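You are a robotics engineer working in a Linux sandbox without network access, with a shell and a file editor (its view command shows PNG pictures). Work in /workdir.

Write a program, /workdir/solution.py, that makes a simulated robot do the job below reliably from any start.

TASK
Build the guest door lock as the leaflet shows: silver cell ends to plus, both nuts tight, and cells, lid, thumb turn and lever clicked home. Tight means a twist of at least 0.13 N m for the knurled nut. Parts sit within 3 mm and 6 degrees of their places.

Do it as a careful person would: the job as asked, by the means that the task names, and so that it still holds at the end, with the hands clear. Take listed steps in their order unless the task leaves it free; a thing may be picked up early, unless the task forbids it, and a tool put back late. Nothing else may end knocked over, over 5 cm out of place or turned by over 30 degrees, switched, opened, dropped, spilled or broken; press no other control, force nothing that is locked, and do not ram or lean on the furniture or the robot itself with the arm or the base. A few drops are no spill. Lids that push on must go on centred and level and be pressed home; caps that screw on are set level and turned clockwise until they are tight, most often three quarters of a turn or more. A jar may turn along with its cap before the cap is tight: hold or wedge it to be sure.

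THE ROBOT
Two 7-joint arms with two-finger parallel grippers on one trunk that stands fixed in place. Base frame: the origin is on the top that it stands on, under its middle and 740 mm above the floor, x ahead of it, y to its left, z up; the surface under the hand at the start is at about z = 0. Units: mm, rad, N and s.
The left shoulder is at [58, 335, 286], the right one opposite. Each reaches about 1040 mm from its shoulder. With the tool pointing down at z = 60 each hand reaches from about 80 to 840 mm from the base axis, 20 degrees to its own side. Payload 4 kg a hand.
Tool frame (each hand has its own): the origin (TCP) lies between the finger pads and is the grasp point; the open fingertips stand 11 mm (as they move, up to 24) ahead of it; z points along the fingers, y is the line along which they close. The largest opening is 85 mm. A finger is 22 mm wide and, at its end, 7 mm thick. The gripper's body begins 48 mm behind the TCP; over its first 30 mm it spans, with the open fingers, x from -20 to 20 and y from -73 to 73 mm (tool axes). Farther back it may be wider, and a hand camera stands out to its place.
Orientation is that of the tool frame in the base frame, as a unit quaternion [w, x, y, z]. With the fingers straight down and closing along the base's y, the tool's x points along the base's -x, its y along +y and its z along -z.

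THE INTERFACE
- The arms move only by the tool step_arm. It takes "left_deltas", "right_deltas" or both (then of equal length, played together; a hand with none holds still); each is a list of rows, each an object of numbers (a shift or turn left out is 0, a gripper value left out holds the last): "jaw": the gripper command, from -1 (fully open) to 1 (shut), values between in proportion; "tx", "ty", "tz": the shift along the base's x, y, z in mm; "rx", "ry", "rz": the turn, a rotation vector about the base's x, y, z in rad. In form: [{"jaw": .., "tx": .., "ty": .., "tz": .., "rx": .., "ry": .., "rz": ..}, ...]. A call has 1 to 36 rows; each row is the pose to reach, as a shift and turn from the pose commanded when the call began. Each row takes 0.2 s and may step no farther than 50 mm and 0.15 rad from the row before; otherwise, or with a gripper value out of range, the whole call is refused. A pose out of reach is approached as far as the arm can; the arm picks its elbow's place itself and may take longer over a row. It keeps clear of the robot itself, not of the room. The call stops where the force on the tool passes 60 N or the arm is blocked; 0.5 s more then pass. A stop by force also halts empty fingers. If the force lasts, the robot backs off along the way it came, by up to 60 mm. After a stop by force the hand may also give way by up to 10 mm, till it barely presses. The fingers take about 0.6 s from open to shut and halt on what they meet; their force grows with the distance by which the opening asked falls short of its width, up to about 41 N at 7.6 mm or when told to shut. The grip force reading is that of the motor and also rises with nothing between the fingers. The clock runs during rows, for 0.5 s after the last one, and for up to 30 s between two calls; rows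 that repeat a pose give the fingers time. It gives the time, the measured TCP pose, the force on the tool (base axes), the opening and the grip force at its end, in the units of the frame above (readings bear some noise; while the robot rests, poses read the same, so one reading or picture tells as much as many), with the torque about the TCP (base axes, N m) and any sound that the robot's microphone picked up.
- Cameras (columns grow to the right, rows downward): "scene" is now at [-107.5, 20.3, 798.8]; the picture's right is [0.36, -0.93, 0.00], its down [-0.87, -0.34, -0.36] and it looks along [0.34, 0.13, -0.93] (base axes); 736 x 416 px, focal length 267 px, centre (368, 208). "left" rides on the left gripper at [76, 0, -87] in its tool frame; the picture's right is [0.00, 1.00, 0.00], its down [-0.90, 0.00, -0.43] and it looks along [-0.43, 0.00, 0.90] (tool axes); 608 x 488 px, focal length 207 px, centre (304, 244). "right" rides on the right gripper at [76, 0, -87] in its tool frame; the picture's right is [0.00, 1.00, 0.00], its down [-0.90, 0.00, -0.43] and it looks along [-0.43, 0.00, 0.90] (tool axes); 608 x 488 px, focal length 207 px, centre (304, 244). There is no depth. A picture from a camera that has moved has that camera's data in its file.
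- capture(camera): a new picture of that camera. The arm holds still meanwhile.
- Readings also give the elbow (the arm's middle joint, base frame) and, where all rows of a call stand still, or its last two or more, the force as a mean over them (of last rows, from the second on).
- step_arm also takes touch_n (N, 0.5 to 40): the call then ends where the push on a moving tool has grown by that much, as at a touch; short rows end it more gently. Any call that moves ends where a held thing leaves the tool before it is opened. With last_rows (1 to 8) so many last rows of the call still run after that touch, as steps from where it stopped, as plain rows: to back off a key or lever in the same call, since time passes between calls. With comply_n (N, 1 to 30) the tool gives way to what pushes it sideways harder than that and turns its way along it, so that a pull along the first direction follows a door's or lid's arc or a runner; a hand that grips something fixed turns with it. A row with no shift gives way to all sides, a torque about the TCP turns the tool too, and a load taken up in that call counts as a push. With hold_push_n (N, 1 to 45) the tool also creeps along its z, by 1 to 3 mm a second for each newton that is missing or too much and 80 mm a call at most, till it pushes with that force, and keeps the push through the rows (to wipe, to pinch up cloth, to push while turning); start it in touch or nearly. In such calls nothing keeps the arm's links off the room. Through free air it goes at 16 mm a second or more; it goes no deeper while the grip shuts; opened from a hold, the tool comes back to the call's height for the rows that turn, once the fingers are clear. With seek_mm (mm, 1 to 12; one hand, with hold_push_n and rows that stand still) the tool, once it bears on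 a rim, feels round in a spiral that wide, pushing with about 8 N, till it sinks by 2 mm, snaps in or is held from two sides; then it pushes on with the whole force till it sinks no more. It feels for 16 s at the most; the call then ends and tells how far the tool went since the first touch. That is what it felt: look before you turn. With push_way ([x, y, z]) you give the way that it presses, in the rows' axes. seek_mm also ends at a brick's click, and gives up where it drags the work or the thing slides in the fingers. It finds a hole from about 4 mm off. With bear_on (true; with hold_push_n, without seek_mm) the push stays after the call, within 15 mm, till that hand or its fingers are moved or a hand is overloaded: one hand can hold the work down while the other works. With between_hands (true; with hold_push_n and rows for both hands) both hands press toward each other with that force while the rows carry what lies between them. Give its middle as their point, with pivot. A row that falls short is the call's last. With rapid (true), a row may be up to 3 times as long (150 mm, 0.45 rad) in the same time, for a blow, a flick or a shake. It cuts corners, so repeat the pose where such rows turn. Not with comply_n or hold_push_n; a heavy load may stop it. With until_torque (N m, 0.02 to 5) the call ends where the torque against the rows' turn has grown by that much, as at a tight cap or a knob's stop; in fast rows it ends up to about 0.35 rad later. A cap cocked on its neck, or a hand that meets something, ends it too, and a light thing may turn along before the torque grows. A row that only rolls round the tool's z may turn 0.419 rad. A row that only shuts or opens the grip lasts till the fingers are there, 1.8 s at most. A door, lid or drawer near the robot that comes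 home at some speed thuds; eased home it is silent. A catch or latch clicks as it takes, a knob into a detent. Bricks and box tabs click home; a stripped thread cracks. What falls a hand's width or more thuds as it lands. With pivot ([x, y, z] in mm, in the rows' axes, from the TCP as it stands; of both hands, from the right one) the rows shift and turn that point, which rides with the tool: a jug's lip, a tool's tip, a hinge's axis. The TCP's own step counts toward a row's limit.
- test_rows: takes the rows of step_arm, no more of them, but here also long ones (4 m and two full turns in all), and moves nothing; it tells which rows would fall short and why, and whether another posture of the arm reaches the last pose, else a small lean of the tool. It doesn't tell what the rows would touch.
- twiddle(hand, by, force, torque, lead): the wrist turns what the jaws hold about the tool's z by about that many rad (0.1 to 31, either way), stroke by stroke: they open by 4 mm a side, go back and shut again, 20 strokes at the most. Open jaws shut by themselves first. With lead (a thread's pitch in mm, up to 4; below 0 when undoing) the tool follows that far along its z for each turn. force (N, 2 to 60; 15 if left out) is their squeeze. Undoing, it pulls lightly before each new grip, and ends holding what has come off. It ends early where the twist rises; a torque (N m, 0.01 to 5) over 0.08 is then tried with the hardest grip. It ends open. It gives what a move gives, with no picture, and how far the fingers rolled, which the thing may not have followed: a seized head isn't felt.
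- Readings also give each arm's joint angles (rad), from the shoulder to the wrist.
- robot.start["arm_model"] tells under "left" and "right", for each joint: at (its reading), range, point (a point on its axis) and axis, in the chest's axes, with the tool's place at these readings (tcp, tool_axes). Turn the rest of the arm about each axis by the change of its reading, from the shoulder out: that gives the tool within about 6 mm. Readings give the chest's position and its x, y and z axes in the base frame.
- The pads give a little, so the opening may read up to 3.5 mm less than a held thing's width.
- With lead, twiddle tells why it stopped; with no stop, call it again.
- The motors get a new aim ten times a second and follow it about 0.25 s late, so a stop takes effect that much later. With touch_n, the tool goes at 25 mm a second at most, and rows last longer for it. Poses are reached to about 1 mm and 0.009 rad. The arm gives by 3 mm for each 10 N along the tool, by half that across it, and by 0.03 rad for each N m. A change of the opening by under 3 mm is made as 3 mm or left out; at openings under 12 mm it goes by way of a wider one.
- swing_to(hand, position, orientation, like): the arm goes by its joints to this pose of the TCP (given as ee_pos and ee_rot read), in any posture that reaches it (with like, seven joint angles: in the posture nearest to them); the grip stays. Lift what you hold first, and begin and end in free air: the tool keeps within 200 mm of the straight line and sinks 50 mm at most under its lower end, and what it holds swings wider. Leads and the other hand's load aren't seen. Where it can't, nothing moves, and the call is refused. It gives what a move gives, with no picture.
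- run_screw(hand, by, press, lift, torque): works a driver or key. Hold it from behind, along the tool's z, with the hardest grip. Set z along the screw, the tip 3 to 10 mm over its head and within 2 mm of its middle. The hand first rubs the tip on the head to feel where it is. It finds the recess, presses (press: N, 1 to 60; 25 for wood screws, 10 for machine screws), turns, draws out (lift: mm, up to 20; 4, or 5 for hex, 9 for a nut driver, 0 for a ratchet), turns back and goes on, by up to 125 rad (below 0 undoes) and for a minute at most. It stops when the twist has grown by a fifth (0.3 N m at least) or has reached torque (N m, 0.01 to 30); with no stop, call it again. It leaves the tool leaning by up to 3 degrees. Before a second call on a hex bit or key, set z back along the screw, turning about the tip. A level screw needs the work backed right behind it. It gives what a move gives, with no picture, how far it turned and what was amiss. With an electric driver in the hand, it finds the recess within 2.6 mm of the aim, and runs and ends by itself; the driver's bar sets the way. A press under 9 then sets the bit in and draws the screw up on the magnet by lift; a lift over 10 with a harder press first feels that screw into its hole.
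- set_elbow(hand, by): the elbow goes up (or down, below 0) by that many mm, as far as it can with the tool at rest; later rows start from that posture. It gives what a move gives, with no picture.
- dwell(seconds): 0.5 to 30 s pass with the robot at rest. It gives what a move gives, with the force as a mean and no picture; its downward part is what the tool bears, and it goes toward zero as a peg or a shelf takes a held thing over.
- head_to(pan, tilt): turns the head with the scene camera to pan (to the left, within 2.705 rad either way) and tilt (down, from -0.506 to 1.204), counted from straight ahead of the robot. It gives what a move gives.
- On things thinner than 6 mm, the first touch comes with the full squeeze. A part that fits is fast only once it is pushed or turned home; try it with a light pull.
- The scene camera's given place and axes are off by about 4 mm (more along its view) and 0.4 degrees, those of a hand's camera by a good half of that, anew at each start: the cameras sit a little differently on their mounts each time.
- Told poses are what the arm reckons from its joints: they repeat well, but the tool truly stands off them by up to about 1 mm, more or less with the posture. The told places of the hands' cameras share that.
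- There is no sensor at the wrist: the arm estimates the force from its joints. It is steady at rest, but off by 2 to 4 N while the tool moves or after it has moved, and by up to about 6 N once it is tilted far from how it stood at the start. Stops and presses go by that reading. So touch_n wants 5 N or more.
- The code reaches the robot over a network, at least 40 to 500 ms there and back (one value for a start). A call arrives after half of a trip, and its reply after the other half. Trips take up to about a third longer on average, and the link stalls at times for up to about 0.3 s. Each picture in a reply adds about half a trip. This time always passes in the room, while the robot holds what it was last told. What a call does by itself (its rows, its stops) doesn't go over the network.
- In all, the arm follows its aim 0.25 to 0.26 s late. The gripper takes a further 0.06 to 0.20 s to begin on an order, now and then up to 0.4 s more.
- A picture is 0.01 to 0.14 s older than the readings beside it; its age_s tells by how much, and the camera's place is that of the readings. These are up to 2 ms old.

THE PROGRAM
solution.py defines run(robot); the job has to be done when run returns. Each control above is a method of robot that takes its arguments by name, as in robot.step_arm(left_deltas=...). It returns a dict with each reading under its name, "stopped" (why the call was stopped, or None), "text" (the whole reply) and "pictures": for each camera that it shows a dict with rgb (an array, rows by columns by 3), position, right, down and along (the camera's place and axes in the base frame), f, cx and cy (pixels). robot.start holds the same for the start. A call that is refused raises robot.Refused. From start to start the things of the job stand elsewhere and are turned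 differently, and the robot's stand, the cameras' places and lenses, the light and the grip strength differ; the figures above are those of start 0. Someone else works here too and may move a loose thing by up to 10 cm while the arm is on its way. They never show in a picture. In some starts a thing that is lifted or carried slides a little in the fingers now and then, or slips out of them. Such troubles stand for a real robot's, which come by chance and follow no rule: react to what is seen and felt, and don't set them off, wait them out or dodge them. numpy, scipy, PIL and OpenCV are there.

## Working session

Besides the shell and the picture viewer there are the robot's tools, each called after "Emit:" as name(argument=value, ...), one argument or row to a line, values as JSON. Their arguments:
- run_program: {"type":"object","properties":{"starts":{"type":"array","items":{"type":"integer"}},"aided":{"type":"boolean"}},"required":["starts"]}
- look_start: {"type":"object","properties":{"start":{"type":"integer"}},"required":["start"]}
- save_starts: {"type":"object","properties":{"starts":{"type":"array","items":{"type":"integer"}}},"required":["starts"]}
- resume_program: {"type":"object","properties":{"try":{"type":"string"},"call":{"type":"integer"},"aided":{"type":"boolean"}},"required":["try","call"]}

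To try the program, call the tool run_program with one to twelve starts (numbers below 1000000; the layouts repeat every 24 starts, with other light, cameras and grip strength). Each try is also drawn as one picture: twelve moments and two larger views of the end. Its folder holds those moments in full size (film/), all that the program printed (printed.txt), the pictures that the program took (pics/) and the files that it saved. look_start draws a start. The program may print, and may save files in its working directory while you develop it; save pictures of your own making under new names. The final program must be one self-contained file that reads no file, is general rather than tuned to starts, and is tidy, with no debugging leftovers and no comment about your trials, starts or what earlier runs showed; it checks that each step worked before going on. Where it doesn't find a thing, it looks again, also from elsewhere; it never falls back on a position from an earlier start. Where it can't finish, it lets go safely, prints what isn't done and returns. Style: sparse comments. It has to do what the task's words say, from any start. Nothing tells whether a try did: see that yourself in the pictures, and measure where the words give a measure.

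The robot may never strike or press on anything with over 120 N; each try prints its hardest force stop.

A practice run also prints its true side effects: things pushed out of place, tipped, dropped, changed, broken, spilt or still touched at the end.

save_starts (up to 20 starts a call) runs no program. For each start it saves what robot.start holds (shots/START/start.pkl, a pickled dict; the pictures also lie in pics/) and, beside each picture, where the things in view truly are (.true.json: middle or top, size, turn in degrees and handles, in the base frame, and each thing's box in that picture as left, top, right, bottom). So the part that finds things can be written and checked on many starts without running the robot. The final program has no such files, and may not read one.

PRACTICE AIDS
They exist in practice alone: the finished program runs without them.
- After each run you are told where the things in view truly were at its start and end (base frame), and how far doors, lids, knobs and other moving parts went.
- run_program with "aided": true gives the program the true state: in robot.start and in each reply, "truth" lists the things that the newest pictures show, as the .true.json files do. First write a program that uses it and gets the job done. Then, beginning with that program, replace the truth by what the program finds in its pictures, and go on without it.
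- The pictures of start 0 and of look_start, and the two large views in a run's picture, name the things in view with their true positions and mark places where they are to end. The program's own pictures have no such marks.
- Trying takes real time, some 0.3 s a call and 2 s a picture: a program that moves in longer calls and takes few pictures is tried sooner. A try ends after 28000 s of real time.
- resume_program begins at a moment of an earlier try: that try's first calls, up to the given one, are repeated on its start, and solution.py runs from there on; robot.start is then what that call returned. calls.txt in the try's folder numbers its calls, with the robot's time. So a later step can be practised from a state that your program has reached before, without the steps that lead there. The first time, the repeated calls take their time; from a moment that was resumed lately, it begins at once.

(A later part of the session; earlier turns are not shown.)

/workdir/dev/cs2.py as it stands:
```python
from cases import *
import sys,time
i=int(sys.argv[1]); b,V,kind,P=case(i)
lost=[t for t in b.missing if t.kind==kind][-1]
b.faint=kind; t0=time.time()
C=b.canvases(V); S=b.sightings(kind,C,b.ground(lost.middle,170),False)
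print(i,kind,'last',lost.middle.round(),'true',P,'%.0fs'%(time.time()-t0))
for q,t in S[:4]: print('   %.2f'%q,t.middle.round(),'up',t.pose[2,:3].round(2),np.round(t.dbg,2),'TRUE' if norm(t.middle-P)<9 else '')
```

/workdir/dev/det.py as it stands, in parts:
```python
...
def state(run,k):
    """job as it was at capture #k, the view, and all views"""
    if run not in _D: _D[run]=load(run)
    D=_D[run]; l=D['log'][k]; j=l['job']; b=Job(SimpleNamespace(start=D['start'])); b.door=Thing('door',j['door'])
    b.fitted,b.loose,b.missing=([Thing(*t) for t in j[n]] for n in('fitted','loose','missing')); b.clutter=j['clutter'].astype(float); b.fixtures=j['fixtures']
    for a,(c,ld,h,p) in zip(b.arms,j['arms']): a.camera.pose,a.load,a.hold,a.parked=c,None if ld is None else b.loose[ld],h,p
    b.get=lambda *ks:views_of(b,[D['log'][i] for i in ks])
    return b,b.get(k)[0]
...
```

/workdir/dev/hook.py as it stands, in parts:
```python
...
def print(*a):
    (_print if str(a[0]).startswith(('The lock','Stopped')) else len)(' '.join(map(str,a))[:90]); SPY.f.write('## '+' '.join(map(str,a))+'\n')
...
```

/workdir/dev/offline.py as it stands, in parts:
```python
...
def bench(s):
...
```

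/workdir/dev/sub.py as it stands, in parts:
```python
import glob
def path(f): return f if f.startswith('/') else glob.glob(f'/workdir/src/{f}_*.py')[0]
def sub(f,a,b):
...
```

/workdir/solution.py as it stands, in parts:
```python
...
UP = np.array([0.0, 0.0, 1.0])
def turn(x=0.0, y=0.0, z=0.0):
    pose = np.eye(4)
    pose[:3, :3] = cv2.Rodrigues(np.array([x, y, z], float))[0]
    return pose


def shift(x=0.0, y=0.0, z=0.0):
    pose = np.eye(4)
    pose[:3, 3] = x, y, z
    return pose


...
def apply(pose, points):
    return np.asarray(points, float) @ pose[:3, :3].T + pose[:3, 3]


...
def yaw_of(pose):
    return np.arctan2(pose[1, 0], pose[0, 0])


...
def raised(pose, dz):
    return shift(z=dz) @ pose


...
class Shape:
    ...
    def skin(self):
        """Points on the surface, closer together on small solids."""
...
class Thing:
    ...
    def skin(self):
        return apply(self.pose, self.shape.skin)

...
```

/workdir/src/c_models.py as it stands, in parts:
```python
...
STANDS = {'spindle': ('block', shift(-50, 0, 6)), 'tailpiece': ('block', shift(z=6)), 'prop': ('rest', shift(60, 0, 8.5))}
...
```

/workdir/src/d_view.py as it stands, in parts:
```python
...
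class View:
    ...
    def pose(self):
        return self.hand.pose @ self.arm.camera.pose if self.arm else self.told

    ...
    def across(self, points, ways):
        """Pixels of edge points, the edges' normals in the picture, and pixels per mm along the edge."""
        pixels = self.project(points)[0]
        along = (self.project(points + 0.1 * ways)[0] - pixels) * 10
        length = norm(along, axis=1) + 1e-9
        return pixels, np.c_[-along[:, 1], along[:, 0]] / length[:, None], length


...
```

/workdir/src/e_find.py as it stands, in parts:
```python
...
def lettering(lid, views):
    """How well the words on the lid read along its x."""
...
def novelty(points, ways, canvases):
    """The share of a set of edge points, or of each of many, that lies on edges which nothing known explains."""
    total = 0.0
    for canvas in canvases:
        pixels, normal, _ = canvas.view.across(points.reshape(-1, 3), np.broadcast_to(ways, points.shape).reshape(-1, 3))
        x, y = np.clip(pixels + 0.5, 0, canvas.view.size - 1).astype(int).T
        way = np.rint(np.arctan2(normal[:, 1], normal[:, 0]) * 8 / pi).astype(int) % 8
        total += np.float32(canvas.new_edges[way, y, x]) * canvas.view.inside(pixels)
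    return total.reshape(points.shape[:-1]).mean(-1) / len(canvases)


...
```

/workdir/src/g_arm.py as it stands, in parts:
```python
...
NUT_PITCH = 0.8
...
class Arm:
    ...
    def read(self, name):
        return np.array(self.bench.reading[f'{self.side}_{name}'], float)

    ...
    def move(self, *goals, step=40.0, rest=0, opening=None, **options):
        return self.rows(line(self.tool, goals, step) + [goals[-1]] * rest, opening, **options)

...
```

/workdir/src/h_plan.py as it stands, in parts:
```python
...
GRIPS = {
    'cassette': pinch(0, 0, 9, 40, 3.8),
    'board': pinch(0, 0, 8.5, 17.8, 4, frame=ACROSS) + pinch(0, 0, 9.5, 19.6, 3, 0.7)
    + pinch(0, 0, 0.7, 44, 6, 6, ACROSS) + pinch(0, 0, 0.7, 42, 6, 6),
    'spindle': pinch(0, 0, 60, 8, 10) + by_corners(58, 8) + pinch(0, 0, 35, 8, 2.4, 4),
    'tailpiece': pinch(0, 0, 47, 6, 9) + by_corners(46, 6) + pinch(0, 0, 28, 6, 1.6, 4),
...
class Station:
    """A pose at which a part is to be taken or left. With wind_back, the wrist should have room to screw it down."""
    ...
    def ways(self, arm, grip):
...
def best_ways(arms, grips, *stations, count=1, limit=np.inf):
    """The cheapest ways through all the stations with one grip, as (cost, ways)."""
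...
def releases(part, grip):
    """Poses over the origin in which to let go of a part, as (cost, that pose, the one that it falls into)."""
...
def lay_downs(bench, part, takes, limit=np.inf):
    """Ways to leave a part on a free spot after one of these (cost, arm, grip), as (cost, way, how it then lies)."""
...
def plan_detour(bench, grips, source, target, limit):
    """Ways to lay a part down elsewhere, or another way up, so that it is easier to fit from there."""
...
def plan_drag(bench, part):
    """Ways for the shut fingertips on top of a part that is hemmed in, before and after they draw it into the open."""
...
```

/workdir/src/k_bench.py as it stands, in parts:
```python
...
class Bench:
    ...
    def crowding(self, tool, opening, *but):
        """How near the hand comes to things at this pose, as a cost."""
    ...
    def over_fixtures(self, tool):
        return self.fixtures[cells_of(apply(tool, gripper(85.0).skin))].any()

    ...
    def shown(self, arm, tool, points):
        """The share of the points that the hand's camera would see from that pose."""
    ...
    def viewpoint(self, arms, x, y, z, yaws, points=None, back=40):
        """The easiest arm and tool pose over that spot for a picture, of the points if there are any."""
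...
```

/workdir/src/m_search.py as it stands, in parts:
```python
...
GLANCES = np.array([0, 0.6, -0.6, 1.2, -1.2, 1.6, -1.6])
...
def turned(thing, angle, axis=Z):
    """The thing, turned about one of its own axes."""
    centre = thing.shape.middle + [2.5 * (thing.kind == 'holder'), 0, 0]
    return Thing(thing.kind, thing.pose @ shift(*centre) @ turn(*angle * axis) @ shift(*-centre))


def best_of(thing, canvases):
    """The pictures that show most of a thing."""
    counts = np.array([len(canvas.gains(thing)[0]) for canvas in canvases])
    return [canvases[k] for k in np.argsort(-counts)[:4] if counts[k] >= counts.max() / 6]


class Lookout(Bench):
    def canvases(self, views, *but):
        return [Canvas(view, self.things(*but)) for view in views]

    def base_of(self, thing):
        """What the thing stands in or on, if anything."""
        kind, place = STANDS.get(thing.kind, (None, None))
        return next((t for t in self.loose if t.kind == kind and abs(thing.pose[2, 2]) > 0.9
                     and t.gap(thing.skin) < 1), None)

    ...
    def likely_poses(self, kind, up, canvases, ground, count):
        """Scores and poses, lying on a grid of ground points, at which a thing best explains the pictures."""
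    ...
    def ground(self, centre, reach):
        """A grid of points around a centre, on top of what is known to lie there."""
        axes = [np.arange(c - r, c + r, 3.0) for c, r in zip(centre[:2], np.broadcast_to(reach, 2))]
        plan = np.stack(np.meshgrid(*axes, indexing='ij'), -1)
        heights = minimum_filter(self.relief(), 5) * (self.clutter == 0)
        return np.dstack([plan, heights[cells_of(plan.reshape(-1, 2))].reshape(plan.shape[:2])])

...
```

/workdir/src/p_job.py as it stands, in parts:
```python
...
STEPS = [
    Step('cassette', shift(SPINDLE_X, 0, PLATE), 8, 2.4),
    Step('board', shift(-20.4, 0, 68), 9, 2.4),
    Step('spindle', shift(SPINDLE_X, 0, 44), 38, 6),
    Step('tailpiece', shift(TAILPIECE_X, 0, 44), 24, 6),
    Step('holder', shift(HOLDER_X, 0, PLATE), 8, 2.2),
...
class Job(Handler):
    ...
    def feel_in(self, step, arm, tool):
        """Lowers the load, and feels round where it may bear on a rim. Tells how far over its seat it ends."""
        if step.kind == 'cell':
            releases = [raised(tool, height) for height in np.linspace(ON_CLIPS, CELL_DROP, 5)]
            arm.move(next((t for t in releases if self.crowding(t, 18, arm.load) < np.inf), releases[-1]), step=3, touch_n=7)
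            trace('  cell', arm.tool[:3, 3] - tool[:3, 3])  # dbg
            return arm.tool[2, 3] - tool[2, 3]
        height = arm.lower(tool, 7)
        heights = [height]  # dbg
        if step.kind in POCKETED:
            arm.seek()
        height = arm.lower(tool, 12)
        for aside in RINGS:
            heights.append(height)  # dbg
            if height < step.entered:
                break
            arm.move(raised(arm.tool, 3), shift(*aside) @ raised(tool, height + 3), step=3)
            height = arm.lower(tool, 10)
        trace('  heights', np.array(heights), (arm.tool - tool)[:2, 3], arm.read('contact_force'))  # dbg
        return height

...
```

```bash
cd /workdir; cat src/d_view.py; awk 'length>120{print FILENAME":"FNR": "$0}' src/*.py | grep -v '# dbg'
```

```text
# ---------------------------------------------------------------- pictures

MOUNT = shift(75.8, 0, -86.8) @ turn(y=-np.arcsin(0.43)) @ turn(z=pi / 2)


class View:
    def __init__(self, picture, bench, arm=None):
        self.bench, self.arm = bench, arm
        self.f, self.centre = picture['f'], np.array([picture['cx'], picture['cy']]) - 0.5
        self.rgb = cv2.GaussianBlur(picture['rgb'][..., :3].astype(np.float32), (0, 0), 0.6)
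        self.size = np.array(self.rgb.shape[1::-1])
        self.told = np.eye(4)
        self.told[:3] = np.array([picture[k] for k in ('right', 'down', 'along', 'position')]).T
        hands = {a: a.hand for a in bench.arms}
        self.hand = hands.get(arm)
        self.robot = [bench.body, *hands.values(), *[link for a in bench.arms for link in a.links]]

    @property
    def pose(self):
        return self.hand.pose @ self.arm.camera.pose if self.arm else self.told

    def project(self, points):
        local = apply(inv(self.pose), points)
        depth = np.maximum(local[..., 2:], 1e-3)
        return self.centre + self.f * local[..., :2] / depth, depth[..., 0]

    def rays(self, pixels):
        rays = np.c_[(pixels - self.centre) / self.f, np.ones(len(pixels))] @ self.pose[:3, :3].T
        return rays / norm(rays, axis=1)[:, None]

    def inside(self, pixels, border=3):
        return ((pixels > border) & (pixels < self.size - 1 - border)).all(-1)

    def cast(self, pixels, things):
        """What the things should show at these pixels: range, stuff and a number for the face."""
        eye, rays = self.pose[:3, 3], self.rays(pixels)
        best = np.where(rays[:, 2] < 0, eye[2] / np.maximum(-rays[:, 2], 1e-6), 1e6)
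        stuff, label = np.zeros(len(rays), int), np.full(len(rays), -1)
        for n, thing in enumerate(things):
            met, far, shown, face = thing.cast(eye, rays, best)
            best[met], stuff[met], label[met] = far, shown, n * 1000 + shown * 4 + face
        return best, stuff, label

    def across(self, points, ways):
        """Pixels of edge points, the edges' normals in the picture, and pixels per mm along the edge."""
        pixels = self.project(points)[0]
        along = (self.project(points + 0.1 * ways)[0] - pixels) * 10
        length = norm(along, axis=1) + 1e-9
        return pixels, np.c_[-along[:, 1], along[:, 0]] / length[:, None], length


def sample(image, pixels):
    pixels = pixels.astype(np.float32)
    return cv2.remap(image, pixels[..., 0], pixels[..., 1], cv2.INTER_LINEAR, borderMode=cv2.BORDER_REPLICATE)


class Outline:
    """The edges of a thing that a view should show."""

    def __init__(self, thing, view, others):
        self.thing, self.view = thing, view
        eye = view.pose[:3, 3]
        points, ways, solid, edge = thing.shape.edges(apply(inv(thing.pose), eye))
        world = apply(thing.pose, points)
        pixels, normal, length = view.across(world, ways @ thing.pose[:3, :3].T)
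        keep = np.flatnonzero(view.inside(pixels) & (length > 0.15))
        pixels, normal = pixels[keep], normal[keep]
        things = [thing] + [t for t in others + view.robot if t is not thing]
        probes = pixels + np.array([0, -0.3, 0.3, -2, 2])[:, None, None] * normal
        far, stuff, label = (a.reshape(5, -1) for a in view.cast(probes.reshape(-1, 2), things))
        reach = norm(world[keep] - eye, axis=1)
        seen = (far[0] > reach - 0.5) & ((label[1] != label[2]) | (np.abs(far[1] - far[2]) > 3))
        seen &= ((label[3:] // 1000 <= 0) | (far[3:] > reach - 3)).all(0)
        lone = (label[1] == label[3]) & (label[2] == label[4])
        weight = np.array([s.trust for s in thing.shape.solids], float)[solid[keep]]
        weight *= np.where(lone, 1, 0.15) * np.where(stuff[1] == stuff[2], 0.4, 1)
        weight *= np.where(world[keep, 2] < 0.7, 0.3, 1) * np.minimum(1, length[keep] * thing.shape.spacing / 1.5)
        keep = keep[seen]
        self.points, self.ways, self.solid, self.edge = points[keep], ways[keep], solid[keep], edge[keep]
        self.weight, self.sides = weight[seen], stuff[1:3, seen]

    def profile(self, reach):
        """The points, the edge strength every half pixel to either side of them, and their pixels per mm."""
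        view, pose = self.view, self.thing.pose
        world = apply(pose, self.points)
        pixels, normal, _ = view.across(world, self.ways @ pose[:3, :3].T)
        steps = np.arange(-reach - 1, reach + 1.01, 0.5)
        colours = sample(view.rgb, pixels[:, None] + steps[:, None] * normal[:, None])
        slope = colours[:, 2:] - colours[:, :-2]
        for lag in SIGNS:
            slope = slope + 0.5 * np.roll(slope, lag, 0) * (np.roll(self.edge, lag) == self.edge)[:, None, None]
        camera = view.pose
        depth = (world - camera[:3, 3]) @ camera[:3, 2]
        gain = np.c_[normal * view.f, -((pixels - view.centre) * normal).sum(1)] / depth[:, None]
        return world, norm(slope, axis=2) / 2.25, gain @ camera[:3, :3].T

    def measure(self, reach):
        """The points, how far off the best edge within reach is and how clear, and their pixels per mm."""
        world, strength, gain = self.profile(reach)
        left, mid, right = strength[:, :-2], strength[:, 1:-1], strength[:, 2:]
        steps = np.arange(-reach, reach + 0.01, 0.5)
        merit = (mid >= left) * (mid > right) * mid / (mid + 25) / (1 + (steps / reach) ** 2 * 2)
        rows, best = np.arange(len(mid)), merit.argmax(1)
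        left, mid, right = left[rows, best], mid[rows, best], right[rows, best]
        offset = steps[best] + 0.25 * np.clip((right - left) / (2 * mid - left - right + 1e-6), -1, 1)
        return world, offset, (merit[rows, best] > 0) * mid ** 2 / (mid ** 2 + 100), gain


def jacobian(frame, points, gain):
    """Pixel offsets per twist of the points in that frame."""
    axes = frame[:3, :3]
    return np.c_[gain @ axes, np.cross(points - frame[:3, 3], gain) @ axes]


def robust(offset, reach):
    return 1 / (1 + (offset / (0.5 * reach - 0.25)) ** 2) ** 2


# A freedom in a fit: the mover's pose may twist in the frame, by about sigma along and about each axis.
Play = namedtuple('Play', 'mover frame sigma')


def play(mover, frame, along, about):
    return Play(mover, frame, np.r_[np.broadcast_to(along, 3), np.broadcast_to(about, 3)] + 1e-6)


def fit(things, views, others, plays, reaches=(4, 3, 2, 1.5, 1.5)):
    """Moves things, hands and cameras until the things' edges lie on those in the pictures."""
    firsts = [p.mover.pose for p in plays]
    sigma = np.concatenate([p.sigma for p in plays])
    state = np.zeros(len(sigma))
    for count, reach in enumerate(reaches):
        if count % 2 == 0:
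            outlines = [Outline(t, v, things + others) for v in views for t in things
                        if t.kind != 'hand' or t is v.hand]
        matrix, vector = np.diag(sigma ** -2), -state / sigma ** 2
        for outline in outlines:
            if len(outline.points) < 3:
                continue
            view = outline.view
            world, offset, clear, gain = outline.measure(reach)
            slopes = np.zeros((len(world), len(sigma)))
            for k, (mover, frame, _) in enumerate(plays):
                sign = (mover is outline.thing) - (mover is view.hand)
                if view.arm and mover is view.arm.camera:
                    sign, frame = -1, view.hand.pose @ frame
                if sign:
                    slopes[:, 6 * k:6 * k + 6] = sign * jacobian(frame, world, gain)
            weight = outline.weight * clear * robust(offset, reach) / 0.5 ** 2
            matrix += slopes.T @ (slopes * weight[:, None])
            vector += slopes.T @ (weight * offset)
        state += np.linalg.solve(matrix, vector)
        for (mover, frame, _), first, step in zip(plays, firsts, state.reshape(-1, 6)):
            mover.pose = frame @ twist(step) @ inv(frame) @ first
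    return state.reshape(-1, 6)


def sweep(thing, views, others, frame, spans, count=13):
    """Tries the thing on a grid of twists in the frame. Leaves it where its edges fit best, and returns the good poses."""
    axes = [np.linspace(*from_to(span), count) if span else [0.0] for span in spans]
    grid = np.array(list(itertools.product(*axes)))
    score = np.zeros(len(grid))
    for view in views:
        outline = Outline(thing, view, others)
        if len(outline.points) < 3:
            continue
        world, strength, gain = outline.profile(24)
        merit = uniform_filter1d(strength ** 2 / (strength ** 2 + 150), 3, axis=1)
        rows = np.arange(0, len(world), len(world) // 400 + 1)
        at = np.rint(2 * grid @ jacobian(frame, world, gain)[rows].T).astype(int) + merit.shape[1] // 2
        score += merit[rows, np.clip(at, 0, merit.shape[1] - 1)] @ outline.weight[rows]
    score *= 1 - 0.03 * ((grid / (np.abs(grid).max(0) + 1e-9)) ** 2).sum(1)
    peaks = np.flatnonzero(score == maximum_filter(score.reshape([len(axis) for axis in axes]), 3).ravel())
    poses = [frame @ twist(grid[k]) @ inv(frame) @ thing.pose for k in sorted(peaks, key=lambda k: -score[k])[:6]]
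    thing.pose = poses[0]
    return poses


def edge_support(thing, views, others):
    """The share of the thing's edges that the views show where they should be."""
    found = expected = 0.0
    for view in views:
        outline = Outline(thing, view, others)
        if len(outline.points) >= 3:
            _, offset, clear, _ = outline.measure(2)
            found += outline.weight @ (clear * robust(offset, 3))
            expected += outline.weight.sum()
    return found / (expected + 3)


def refit(thing, views, others, frame, along, about, spans, pitches=(0,)):
    """Fits a thing near its pose; or farther off, if the views clearly favour that. Returns the support."""
    def fitted(pose, about):
        thing.pose = pose
        fit([thing], views, others, [play(thing, frame, along, about)])
        return edge_support(thing, views, others), thing.pose

    first, found = thing.pose, []
    near = fitted(first, about)
    for pitch in pitches if near[0] < 0.6 else []:
        thing.pose = frame @ turn(y=pitch) @ inv(frame) @ first
        poses = sweep(thing, views, others, frame, spans, 11)[:max(1, 6 // len(pitches))]
        found += [fitted(pose, np.maximum(about, 0.03 * Y)) for pose in poses]
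    far = max(found, key=lambda pair: pair[0], default=near)
    thing.dbg = [round(float(f[0]), 2) for f in (near, far)]  # dbg
    support, thing.pose = far if far[0] - near[0] > max(0.17, 0.25 * near[0] + 0.08) else near
    return support
src/c_models.py:87: STANDS = {'spindle': ('block', shift(-50, 0, 6)), 'tailpiece': ('block', shift(z=6)), 'prop': ('rest', shift(60, 0, 8.5))}
src/d_view.py:160:     """Tries the thing on a grid of twists in the frame. Leaves it where its edges fit best, and returns the good poses."""
src/e_find.py:85:         known = cv2.morphologyEx(self.faces, cv2.MORPH_GRADIENT, np.ones((3, 3))) + self.on_robot.reshape(self.faces.shape)
src/e_find.py:142:     words = cv2.copyMakeBorder(words[np.ix_(words.any(1), np.arange(*np.flatnonzero(words.any(0))[[0, -1]]))], 8, 8, 8, 8, 0)
src/e_find.py:228:         pixels, normal, _ = canvas.view.across(points.reshape(-1, 3), np.broadcast_to(ways, points.shape).reshape(-1, 3))
src/e_find.py:238:     return [novelty(ground[:, :, None] + apply(turn(z=yaw), points), apply(turn(z=yaw), ways), canvases) for yaw in yaws]
src/g_arm.py:224:             stopped = self.call('twiddle', hand=self.side, by=5.2 * way, force=20, torque=torque, lead=NUT_PITCH * way) or ''
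src/h_plan.py:181:             takes.update({(arm, id(way.grip)): (cost, way) for cost, (way,) in best_ways([arm], group, source, limit=limit)})
src/h_plan.py:183:     for cost, way, rest in lay_downs(bench, part, [(cost, way.arm, way.grip) for cost, way in takes.values()], limit)[:40]:
src/h_plan.py:197:     steps = [apply(turn(z=yaw_of(part.pose) + yaw), 45 * X) for yaw in np.arange(0, 2 * pi, pi / (1 if part.kind == 'cell' else 8))]
src/h_plan.py:207:                 cost += sum(bench.crowding(tool, 0, part) for tool in tools) + norm(spot - part.middle) / 15 - merit / 10
src/k_bench.py:169:             if cost < best[0] and not self.over_fixtures(tool) and (points is None or self.shown(arm, tool, points) > 0.7):
src/m_search.py:158:         seeds = sorted([s for up in ups for s in self.likely_poses(kind, up, canvases, ground, count)], key=lambda s: -s[0])
src/p_job.py:64:         return min((shift(*step * back + rise * UP) @ above for step in (0, 40, 80, 120) for rise in (0, 40)), key=fault)
src/p_job.py:257:             arm.move(next((t for t in releases if self.crowding(t, 18, arm.load) < np.inf), releases[-1]), step=3, touch_n=7)
```

```bash
cd /workdir; cat src/c2_grip.py src/h_plan.py
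```

```text
def tip_reach(opening):
    """How far the fingertips stand ahead of the TCP."""
    return float(np.interp(opening, [0, 8, 21, 42, 64, 85], [24.4, 24.7, 24.5, 22.6, 18.3, 11.2]))


@functools.cache
def gripper(opening):
    half, tip = opening / 2, tip_reach(opening)
    solids = [box(20, 42, (-103, -48), 'black', trust=0),
              box((-55, -20), 18, (-125, -85), 'black', trust=0),
              box((60, 99), 18, (-135, -88), 'black', trust=0),
              box((-45, 85), 50, (-178, -133), 'white', trust=0),
              post(0, 0, 40, (-135, -100), 'black', 0),
              post(0, 0, 46, (-310, -178), 'white', 0)]
    for s in SIGNS:
        solids += [box(11, (s * half, s * (half + 6.7)), (tip - 37.5, tip), 'black'),
                   box(9, (s * (half + 6), s * (half + 13)), (tip - 40, tip - 6), 'black', trust=0),
                   box(14.5, (s * (half + 1), s * (half + 20)), (tip - 50, tip - 36), 'black', trust=0),
                   box(14.5, (s * (half + 10), s * (half + 35)), (tip - 62, tip - 44), 'black', trust=0),
                   box(19.5, (s * (half / 2 + 1), s * (half / 2 + 47)), (-62, tip - 56), 'black', trust=0),
                   box(19.5, (s * 10, s * 72), (-90, -55), 'black', trust=0)]
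    return Shape(solids)

# ---------------------------------------------------------------- grips

# A way to hold a part: the tool's pose in the part's frame.
Grip = namedtuple('Grip', 'tool width cost')
# A grip at one place, for one arm. The part's pose there is the like-looking one that the grip is meant for.
Way = namedtuple('Way', 'cost arm grip part tool opening joints')


def pinch(x, y, z, width, depth, cost=0.0, frame=np.eye(4)):
    """Grips that close along the frame's y on a point, with the fingertips about depth past it."""
    return [Grip(shift(x, y, z) @ frame @ turn(y=pitch) @ DOWN @ turn(z=flip)
                 @ shift(slide, 0, depth - less - tip_reach(width)), width, cost + 0.6 * less + 0.04 * slide ** 2)
            for pitch in radians(range(-180, 180, 15)) for flip in (0, pi)
            for less in np.linspace(0, min(depth - 1.5, 5), 3) for slide in (0, -4, 4, -7, 7)]


def by_corners(z, width):
    """Grips with the corners of the fingertips, for a pin that lies flat."""
    return [Grip(shift(1.3 - width / 2, 0, z) @ turn(y=pi / 4) @ DOWN @ shift(x=-11) @ turn(z=flip)
                 @ shift(z=-tip_reach(width)), width, 1) for flip in (0, pi)]


ACROSS, FLATWISE = turn(z=pi / 2), turn(x=pi / 2)
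GRIPS = {
    'cassette': pinch(0, 0, 9, 40, 3.8),
    'board': pinch(0, 0, 8.5, 17.8, 4, frame=ACROSS) + pinch(0, 0, 9.5, 19.6, 3, 0.7)
    + pinch(0, 0, 0.7, 44, 6, 6, ACROSS) + pinch(0, 0, 0.7, 42, 6, 6),
    'spindle': pinch(0, 0, 60, 8, 10) + by_corners(58, 8) + pinch(0, 0, 35, 8, 2.4, 4),
    'tailpiece': pinch(0, 0, 47, 6, 9) + by_corners(46, 6) + pinch(0, 0, 28, 6, 1.6, 4),
    'holder': [g for x in (0, -18, 18, -35, 35) for g in pinch(2.5 + x, 0, 8.5, 44, 3.5, abs(x) / 15)]
    + [g for x in (-30, 35) for g in pinch(x, 0, 5.7, 11.4, 2, 2, FLATWISE)],
    'cell': [g for x in (0, -10, 10) for g in pinch(x, 0, 7, 14, 3, abs(x) / 10)]
    + pinch(0, 0, 7, 50, 4.5, 2, ACROSS) + [g for s in SIGNS for g in pinch(0, 0, 7, 51.5, 4.5, 5, turn(z=s * 1.3))],
    'cover': [g for x in (0, -25, 25, -50, 50, -68, 68, -82, 82) for g in pinch(x, 0, 15, 56, 9, (x / 25) ** 2)]
    + [g for x in (-45, 45) for g in pinch(x, 0, 13, 26, 2, 2, FLATWISE)],
    'nut': pinch(0, 0, 7, 17.6, 4.5) + pinch(0, 0, 6.6, 13.6, 4.5, 2, FLATWISE),
    'lid': [g for x in (0, -20, 20, -40, 40) for g in pinch(x, 0, 15, 56, 9, abs(x) / 15)]
    + [g for x in (-40, 40) for g in pinch(x, 0, 13, 26, 2, 2, FLATWISE)],
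    'thumb turn': pinch(0, 0, 14, 12.2, 6) + pinch(0, 0, 14, 34, 6, 2, ACROSS),
    'lever': [g for y in (28, 42, 80) for g in pinch(0, y, 38.7, 18.4, 7, (y - 28) / 12, ACROSS)]
    + [g for y in (45, 75, 90) for g in pinch(0, y, 38.5, 12.5, 7, y / 60, FLATWISE)]
    + pinch(0, 0, 13, 25.6, 8, 3),
}


def attitude(grip):
    return tuple(grip.tool[:3, :3].round(1).flat)


def tilt_cost(tool):
    return 7 * lean(tool) ** 2


class Station:
    """A pose at which a part is to be taken or left. With wind_back, the wrist should have room to screw it down."""

    def __init__(self, bench, part, pose, spares, most_lean=0.9, either_way=True, wind_back=False):
        self.bench, self.part, self.spares = bench, part, spares
        self.poses = pose @ np.array(alike(part.kind) if either_way else [np.eye(4)])
        self.most_lean, self.wind_back = most_lean, wind_back
        self.found, self.crowded = {}, {}

    def upright(self, grip):
        """The part's poses for which the tool points well down and closes about level."""
        tools = self.poses @ grip.tool
        good = (-tools[:, 2, 2] > np.cos(self.most_lean)) & (np.abs(tools[:, 2, 1]) < 0.25)
        good &= tools[:, 2] @ [0, 0, tip_reach(grip.width), 1] - 11 * np.abs(tools[:, 2, 0]) > 1
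        return [(k, self.poses[k], tools[k]) for k in np.flatnonzero(good)]

    def least(self, grip):
        return min((tilt_cost(tool) for *_, tool in self.upright(grip)), default=np.inf)

    def ways(self, arm, grip):
        key = arm.side, id(grip)
        if key not in self.found:
            self.found[key] = []
            for k, pose, tool in self.upright(grip):
                joints, cost = arm.posture(aloft(tool), tool)
                if joints is None or self.bench.shunned(arm, tool):
                    continue
                if (k, id(grip)) not in self.crowded:
                    self.crowded[k, id(grip)] = self.room(tool, grip)
                crowding, opening = self.crowded[k, id(grip)]
                if crowding < np.inf:
                    cost += crowding + tilt_cost(tool) + self.wind_back * max(0, arm.sign * joints[6] + 1)
                    self.found[key].append(Way(cost, arm, grip, pose, tool, opening, joints))
        return self.found[key]

    def room(self, tool, grip):
        """The opening for which the fingers have most room, after its cost."""
        crowding = lambda opening: self.bench.crowding(tool, opening, self.part)
        shut, openings = crowding(grip.width), [min(85.0, grip.width + spare) for spare in self.spares]
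        if shut == np.inf or self.part.shape.distance(apply(grip.tool, gripper(openings[-1]).skin)).min() < 0:
            return np.inf, None
        return min((max(shut, crowding(opening)) + n, opening) for n, opening in enumerate(openings))


def best_ways(arms, grips, *stations, count=1, limit=np.inf):
    """The cheapest ways through all the stations with one grip, as (cost, ways)."""
    found = []
    bounds = [(grip.cost + sum(s.least(grip) for s in stations), grip) for grip in grips]
    for bound, grip in sorted(bounds, key=lambda pair: pair[0]):
        if bound >= (found[count - 1][0] if len(found) >= count else limit):
            break
        for arm in arms:
            if all(station.ways(arm, grip) for station in stations):
                for ways in itertools.product(*[station.ways(arm, grip) for station in stations]):
                    rolls = np.abs(np.diff([arm.joints[6]] + [way.joints[6] for way in ways]))
                    cost = grip.cost + 0.7 * arm.parked + sum(way.cost for way in ways) + 0.15 * rolls.sum()
                    if cost < limit:
                        found.append((cost, ways))
        found = sorted(found, key=lambda pair: pair[0])[:count]
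    return found


def plan_handover(arms, grips, source, target):
    """Ways to take a part with one arm and leave it with the other, and its pose in the air between."""
    best = np.inf, None
    for giver, taker in (arms, arms[::-1]):
        takes, leaves = best_ways([giver], grips, source, count=30), best_ways([taker], grips, target, count=10)
        pairs = [(a + b, first, second) for a, (first,) in takes for b, (second,) in leaves]
        for cost, first, second in sorted(pairs, key=lambda pair: pair[0]):
            if cost >= best[0]:
                break
            hands = [Thing('hand', w.grip.tool, gripper(min(85.0, w.grip.width + 24))) for w in (first, second)]
            if hands[0].gap(hands[1].skin, 30) < 28:
                continue
            down = unit((first.grip.tool + second.grip.tool)[:3, 2] - 0.01 * first.grip.tool[:3, 0])
            level = turn(*Rotation.align_vectors([-UP], [down])[0].as_rotvec())
            for yaw in np.linspace(-pi, pi, 24, False):
                air = flat(400, 0, 250, yaw) @ level @ shift(*-(first.grip.tool + second.grip.tool)[:3, 3] / 2)
                postures = [w.arm.posture(air @ w.grip.tool) for w in (first, second)]
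                total = cost + sum(p[1] for p in postures)
                if total < np.inf:
                    links = [along_links(w.arm.chain(p[0])[0])[:-4] for w, p in zip((first, second), postures)]
                    total += 2 + 2 * giver.sign * (air @ first.grip.tool)[1, 2]
                    if total < best[0] and cdist(*links).min() > 150:
                        best = total, (first, air, second)
    return best


def releases(part, grip):
    """Poses over the origin in which to let go of a part, as (cost, that pose, the one that it falls into)."""
    hand = apply(grip.tool, gripper(min(85.0, round(grip.width) + 8.0)).skin)
    poses = np.array([[turn(y=pitch + off) @ DOWN @ inv(grip.tool) for off in (0, -0.27, 0.27)]
                      for pitch in radians(range(-75, 76, 15))])
    for held, ups in zip(poses[:, 0], tipped(part.kind, poses[..., 2, :3])):
        if (ups @ ups[0]).min() > 0.8:
            points = apply(held, part.shape.skin)
            drop = max(0.5, 2.5 + points[:, 2].min() - apply(held, hand)[:, 2].min())
            held = shift(*-points.mean(0)[:2], drop - points[:, 2].min()) @ held
            rest = settled(part.kind, held, ups[0])
            yield 0.3 * drop + 3 * angle_between(held, rest) + 10 * lean(rest @ DOWN), held, rest


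def lay_downs(bench, part, takes, limit=np.inf):
    """Ways to leave a part on a free spot after one of these (cost, arm, grip), as (cost, way, how it then lies)."""
    groups, found, spots = {}, [], bench.free_spots(part)
    for before, arm, grip in takes:
        for cost, held, rest in releases(part, grip):
            entry = before + cost + tilt_cost(held @ grip.tool), before + cost, arm, grip, held, rest
            groups.setdefault((arm, round(rest[2, 2])), []).append(entry)
    entries = [entry for group in groups.values() for entry in sorted(group, key=lambda entry: entry[0])[:4]]
    for bound, cost, arm, grip, held, rest in sorted(entries, key=lambda entry: entry[0]):
        for (x, y), yaw in itertools.product(spots, np.arange(8) * pi / 4) if bound < limit else []:
            place = flat(x, y, 0, yaw)
            if arm.reaches(place @ held @ grip.tool) and bench.has_room(part, place @ rest):
                for way in Station(bench, part, place @ held, (8,), 1.35, either_way=False).ways(arm, grip):
                    found.append((cost + way.cost, way, place @ rest))
                    limit = min(limit, cost + way.cost + 6)
    return sorted(found, key=lambda entry: entry[0])


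def plan_detour(bench, grips, source, target, limit):
    """Ways to lay a part down elsewhere, or another way up, so that it is easier to fit from there."""
    part, arms, takes = source.part, bench.arms, {}
    for _, group in itertools.groupby(sorted(grips, key=attitude), attitude):
        group = list(group)
        for arm in arms:
            takes.update({(arm, id(way.grip)): (cost, way) for cost, (way,) in best_ways([arm], group, source, limit=limit)})
    best = limit, None
    for cost, way, rest in lay_downs(bench, part, [(cost, way.arm, way.grip) for cost, way in takes.values()], limit)[:40]:
        if cost < best[0] and (norm((rest - part.pose)[:2, 3]) > 40 or angle_between(rest, part.pose) > 0.3):
            onward = best_ways(arms, grips, Station(bench, part, rest, (14,)), target, limit=min(12, best[0] - cost))
            # Short of a straight way on, a place that both arms reach is best.
            farthest = max(norm(rest[:2, 3] - arm.shoulder[:2]) for arm in arms)
            cost += onward[0][0] if onward else 8 + farthest / 100 + 4 * (abs(rest[2, 2] - part.pose[2, 2]) < 0.2)
            best = min(best, (cost, (takes[way.arm, id(way.grip)][1], rest, way)), key=lambda pair: pair[0])
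    return best


def plan_drag(bench, part):
    """Ways for the shut fingertips on top of a part that is hemmed in, before and after they draw it into the open."""
    points, around = part.skin, bench.things(part) + [bench.body]
    gaps = lambda step: np.array([min(t.gap(points + f * step, 30) for t in around) for f in np.linspace(0, 1, 9)])
    steps = [apply(turn(z=yaw_of(part.pose) + yaw), 45 * X) for yaw in np.arange(0, 2 * pi, pi / (1 if part.kind == 'cell' else 8))]
    merits = [(gaps(step), step) for step in steps if not bench.clutter[cells_of(points + step)].any()]
    merits = [(room.mean() + room[-1], step) for room, step in merits if room.min() > min(room[0], 1.5) - 0.5]
    tops, found = points[points[:, 2] > points[:, 2].max() - 2.5], []
    for merit, step in sorted(merits, key=lambda pair: -pair[0])[:3]:
        for spot, yaw, arm in itertools.product(tops[::len(tops) // 15 + 1], np.arange(12) * pi / 6, bench.arms):
            first = flat(*spot[:2] + step[:2] / 9, points[:, 2].max() + tip_reach(0), yaw) @ DOWN
            tools = first, shift(*step) @ first
            joints, cost = arm.posture(aloft(first), *tools)
            if joints is not None and not bench.shunned(arm, first):
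                cost += sum(bench.crowding(tool, 0, part) for tool in tools) + norm(spot - part.middle) / 15 - merit / 10
                grip = Grip(inv(part.pose) @ first, 0, 0)
                found.append((cost, [Way(cost, arm, grip, tool @ inv(grip.tool), tool, 0, joints) for tool in tools]))
    return min((pair for pair in found if pair[0] < np.inf), key=lambda pair: pair[0], default=(np.inf, None))
```

```bash
cd /workdir/dev; export OMP_NUM_THREADS=1; python3 - <<'EOF'
def sub(f,a,b):
    p='/workdir/src/'+f; s=open(p).read(); assert s.count(a)==1,(f,a,s.count(a)); open(p,'w').write(s.replace(a,b))
sub('c_models.py',"STANDS = {'spindle': ('block', shift(-50, 0, 6)), 'tailpiece': ('block', shift(z=6)), 'prop': ('rest', shift(60, 0, 8.5))}",
"STANDS = {'spindle': ('block', shift(-50, 0, 6)), 'tailpiece': ('block', shift(z=6)),\n          'prop': ('rest', shift(60, 0, 8.5))}")
sub('d_view.py','Leaves it where its edges fit best, and returns the good poses.','Leaves it at the best fit, and returns the good poses.')
sub('d_view.py',"""        self.points, self.ways, self.solid, self.edge = points[keep], ways[keep], solid[keep], edge[keep]
        self.weight, self.sides = weight[seen], stuff[1:3, seen]
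""","""        self.points, self.ways, self.edge, self.weight = points[keep], ways[keep], edge[keep], weight[seen]
""")
sub('e_find.py',"""        known = cv2.morphologyEx(self.faces, cv2.MORPH_GRADIENT, np.ones((3, 3))) + self.on_robot.reshape(self.faces.shape)
""","""        known = cv2.morphologyEx(self.faces, cv2.MORPH_GRADIENT, np.ones((3, 3)))
        known += self.on_robot.reshape(known.shape)
""")
sub('e_find.py',"""    words = cv2.copyMakeBorder(words[np.ix_(words.any(1), np.arange(*np.flatnonzero(words.any(0))[[0, -1]]))], 8, 8, 8, 8, 0)
""","""    words = np.pad(words[np.ix_(words.any(1), np.arange(*np.flatnonzero(words.any(0))[[0, -1]]))], 8)
""")
sub('e_find.py',"""    total = 0.0
    for canvas in canvases:
        pixels, normal, _ = canvas.view.across(points.reshape(-1, 3), np.broadcast_to(ways, points.shape).reshape(-1, 3))
""","""    total, ways = 0.0, np.broadcast_to(ways, points.shape).reshape(-1, 3)
    for canvas in canvases:
        pixels, normal, _ = canvas.view.across(points.reshape(-1, 3), ways)
""")
sub('e_find.py',"""    return [novelty(ground[:, :, None] + apply(turn(z=yaw), points), apply(turn(z=yaw), ways), canvases) for yaw in yaws]""",
"""    spins = [turn(z=yaw) for yaw in yaws]
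    return [novelty(ground[:, :, None] + apply(spin, points), apply(spin, ways), canvases) for spin in spins]""")
sub('g_arm.py',"""force=20, torque=torque, lead=NUT_PITCH * way) or ''""","""force=20, torque=torque,
                                lead=NUT_PITCH * way) or ''""")
sub('h_plan.py',"""            takes.update({(arm, id(way.grip)): (cost, way) for cost, (way,) in best_ways([arm], group, source, limit=limit)})
    best = limit, None
    for cost, way, rest in lay_downs(bench, part, [(cost, way.arm, way.grip) for cost, way in takes.values()], limit)[:40]:
""","""            for cost, (way,) in best_ways([arm], group, source, limit=limit):
                takes[arm, id(way.grip)] = cost, way
    best, holds = (limit, None), [(cost, way.arm, way.grip) for cost, way in takes.values()]
    for cost, way, rest in lay_downs(bench, part, holds, limit)[:40]:
""")
sub('h_plan.py',"""    steps = [apply(turn(z=yaw_of(part.pose) + yaw), 45 * X) for yaw in np.arange(0, 2 * pi, pi / (1 if part.kind == 'cell' else 8))]
""","""    yaws = yaw_of(part.pose) + np.linspace(0, 2 * pi, 2 if part.kind == 'cell' else 16, False)
    steps = [apply(turn(z=yaw), 45 * X) for yaw in yaws]
""")
sub('h_plan.py',"""                cost += sum(bench.crowding(tool, 0, part) for tool in tools) + norm(spot - part.middle) / 15 - merit / 10
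""","""                cost += sum(bench.crowding(tool, 0, part) for tool in tools)
                cost += norm(spot - part.middle) / 15 - merit / 10
""")
sub('k_bench.py',"""            if cost < best[0] and not self.over_fixtures(tool) and (points is None or self.shown(arm, tool, points) > 0.7):
                cost += 3 * self.crowding(tool, 85.0)
""","""            if cost >= best[0] or self.over_fixtures(tool):
                continue
            if points is None or self.shown(arm, tool, points) > 0.7:
                cost += 3 * self.crowding(tool, 85.0)
""")
sub('m_search.py',"""        seeds = sorted([s for up in ups for s in self.likely_poses(kind, up, canvases, ground, count)], key=lambda s: -s[0])
""","""        seeds = [seed for up in ups for seed in self.likely_poses(kind, up, canvases, ground, count)]
        seeds.sort(key=lambda seed: -seed[0])
""")
sub('m_search.py',"""        kind, place = STANDS.get(thing.kind, (None, None))
        return next""","""        kind, _ = STANDS.get(thing.kind, (None, None))
        return next""")
sub('p_job.py',"""        return min((shift(*step * back + rise * UP) @ above for step in (0, 40, 80, 120) for rise in (0, 40)), key=fault)
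""","""        tools = [shift(*step * back + rise * UP) @ above for step in (0, 40, 80, 120) for rise in (0, 40)]
        return min(tools, key=fault)
""")
sub('p_job.py',"""            arm.move(next((t for t in releases if self.crowding(t, 18, arm.load) < np.inf), releases[-1]), step=3, touch_n=7)
""","""            lowest = next((t for t in heights if self.crowding(t, 18, arm.load) < np.inf), heights[-1])
            arm.move(lowest, step=3, touch_n=7)
""".replace('heights','stops'))
sub('p_job.py',"            releases = [raised(tool, height)","            stops = [raised(tool, height)")
EOF
cd /workdir; dev/build.sh; cd dev; python3 cs2.py 2 | head -3; ./p <<'EOF'
from det import *
b,v=state('035_start292',25)
for k in ('cell','lid'):
    t=[t for t in b.loose if t.kind==k][0]
    print(k, plan_drag(b,t)[0])
t=[t for t in b.loose if t.kind=='lid'][0]
V=b.get(*range(1,17)); print([round(lettering(u,[c.view for c in best_of(t,b.canvases(V[:8],t))]),2) for u in (t,turned(t,pi))])
s=Station(b,t,t.pose,(14,7)); g=Station(b,t,b.door.pose@STEPS[-3].seat,(5,)); print(plan_detour(b,GRIPS['lid'],s,g,30)[0])
print(b.viewpoint(b.arms,400,0,170,GLANCES,t.skin[::20])[1] is None, b.viewpoint(b.arms,400,0,170,GLANCES)[1] is None)
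EOF
cd /workdir; dev/build.sh final; awk 'length>120' solution.py; cp -r src/. old/src12; cp solution.py old/final12.py
```

```text
2323 solution.py
2 cassette last [398. -61.   7.] true [398. -57.   7.] 12s
   1.06 [398. -61.   7.] up [-0. -0. -1.] [0.18 0.55 0.01] TRUE
   0.07 [491. -62.  20.] up [1. 0. 0.] [-0.01  0.23  0.33] 
cell -5.532804532408254
lid -2.1568053660659103
[np.float32(0.22), np.float32(0.08)]
3.2373134327516193
True False
2238 solution.py
```

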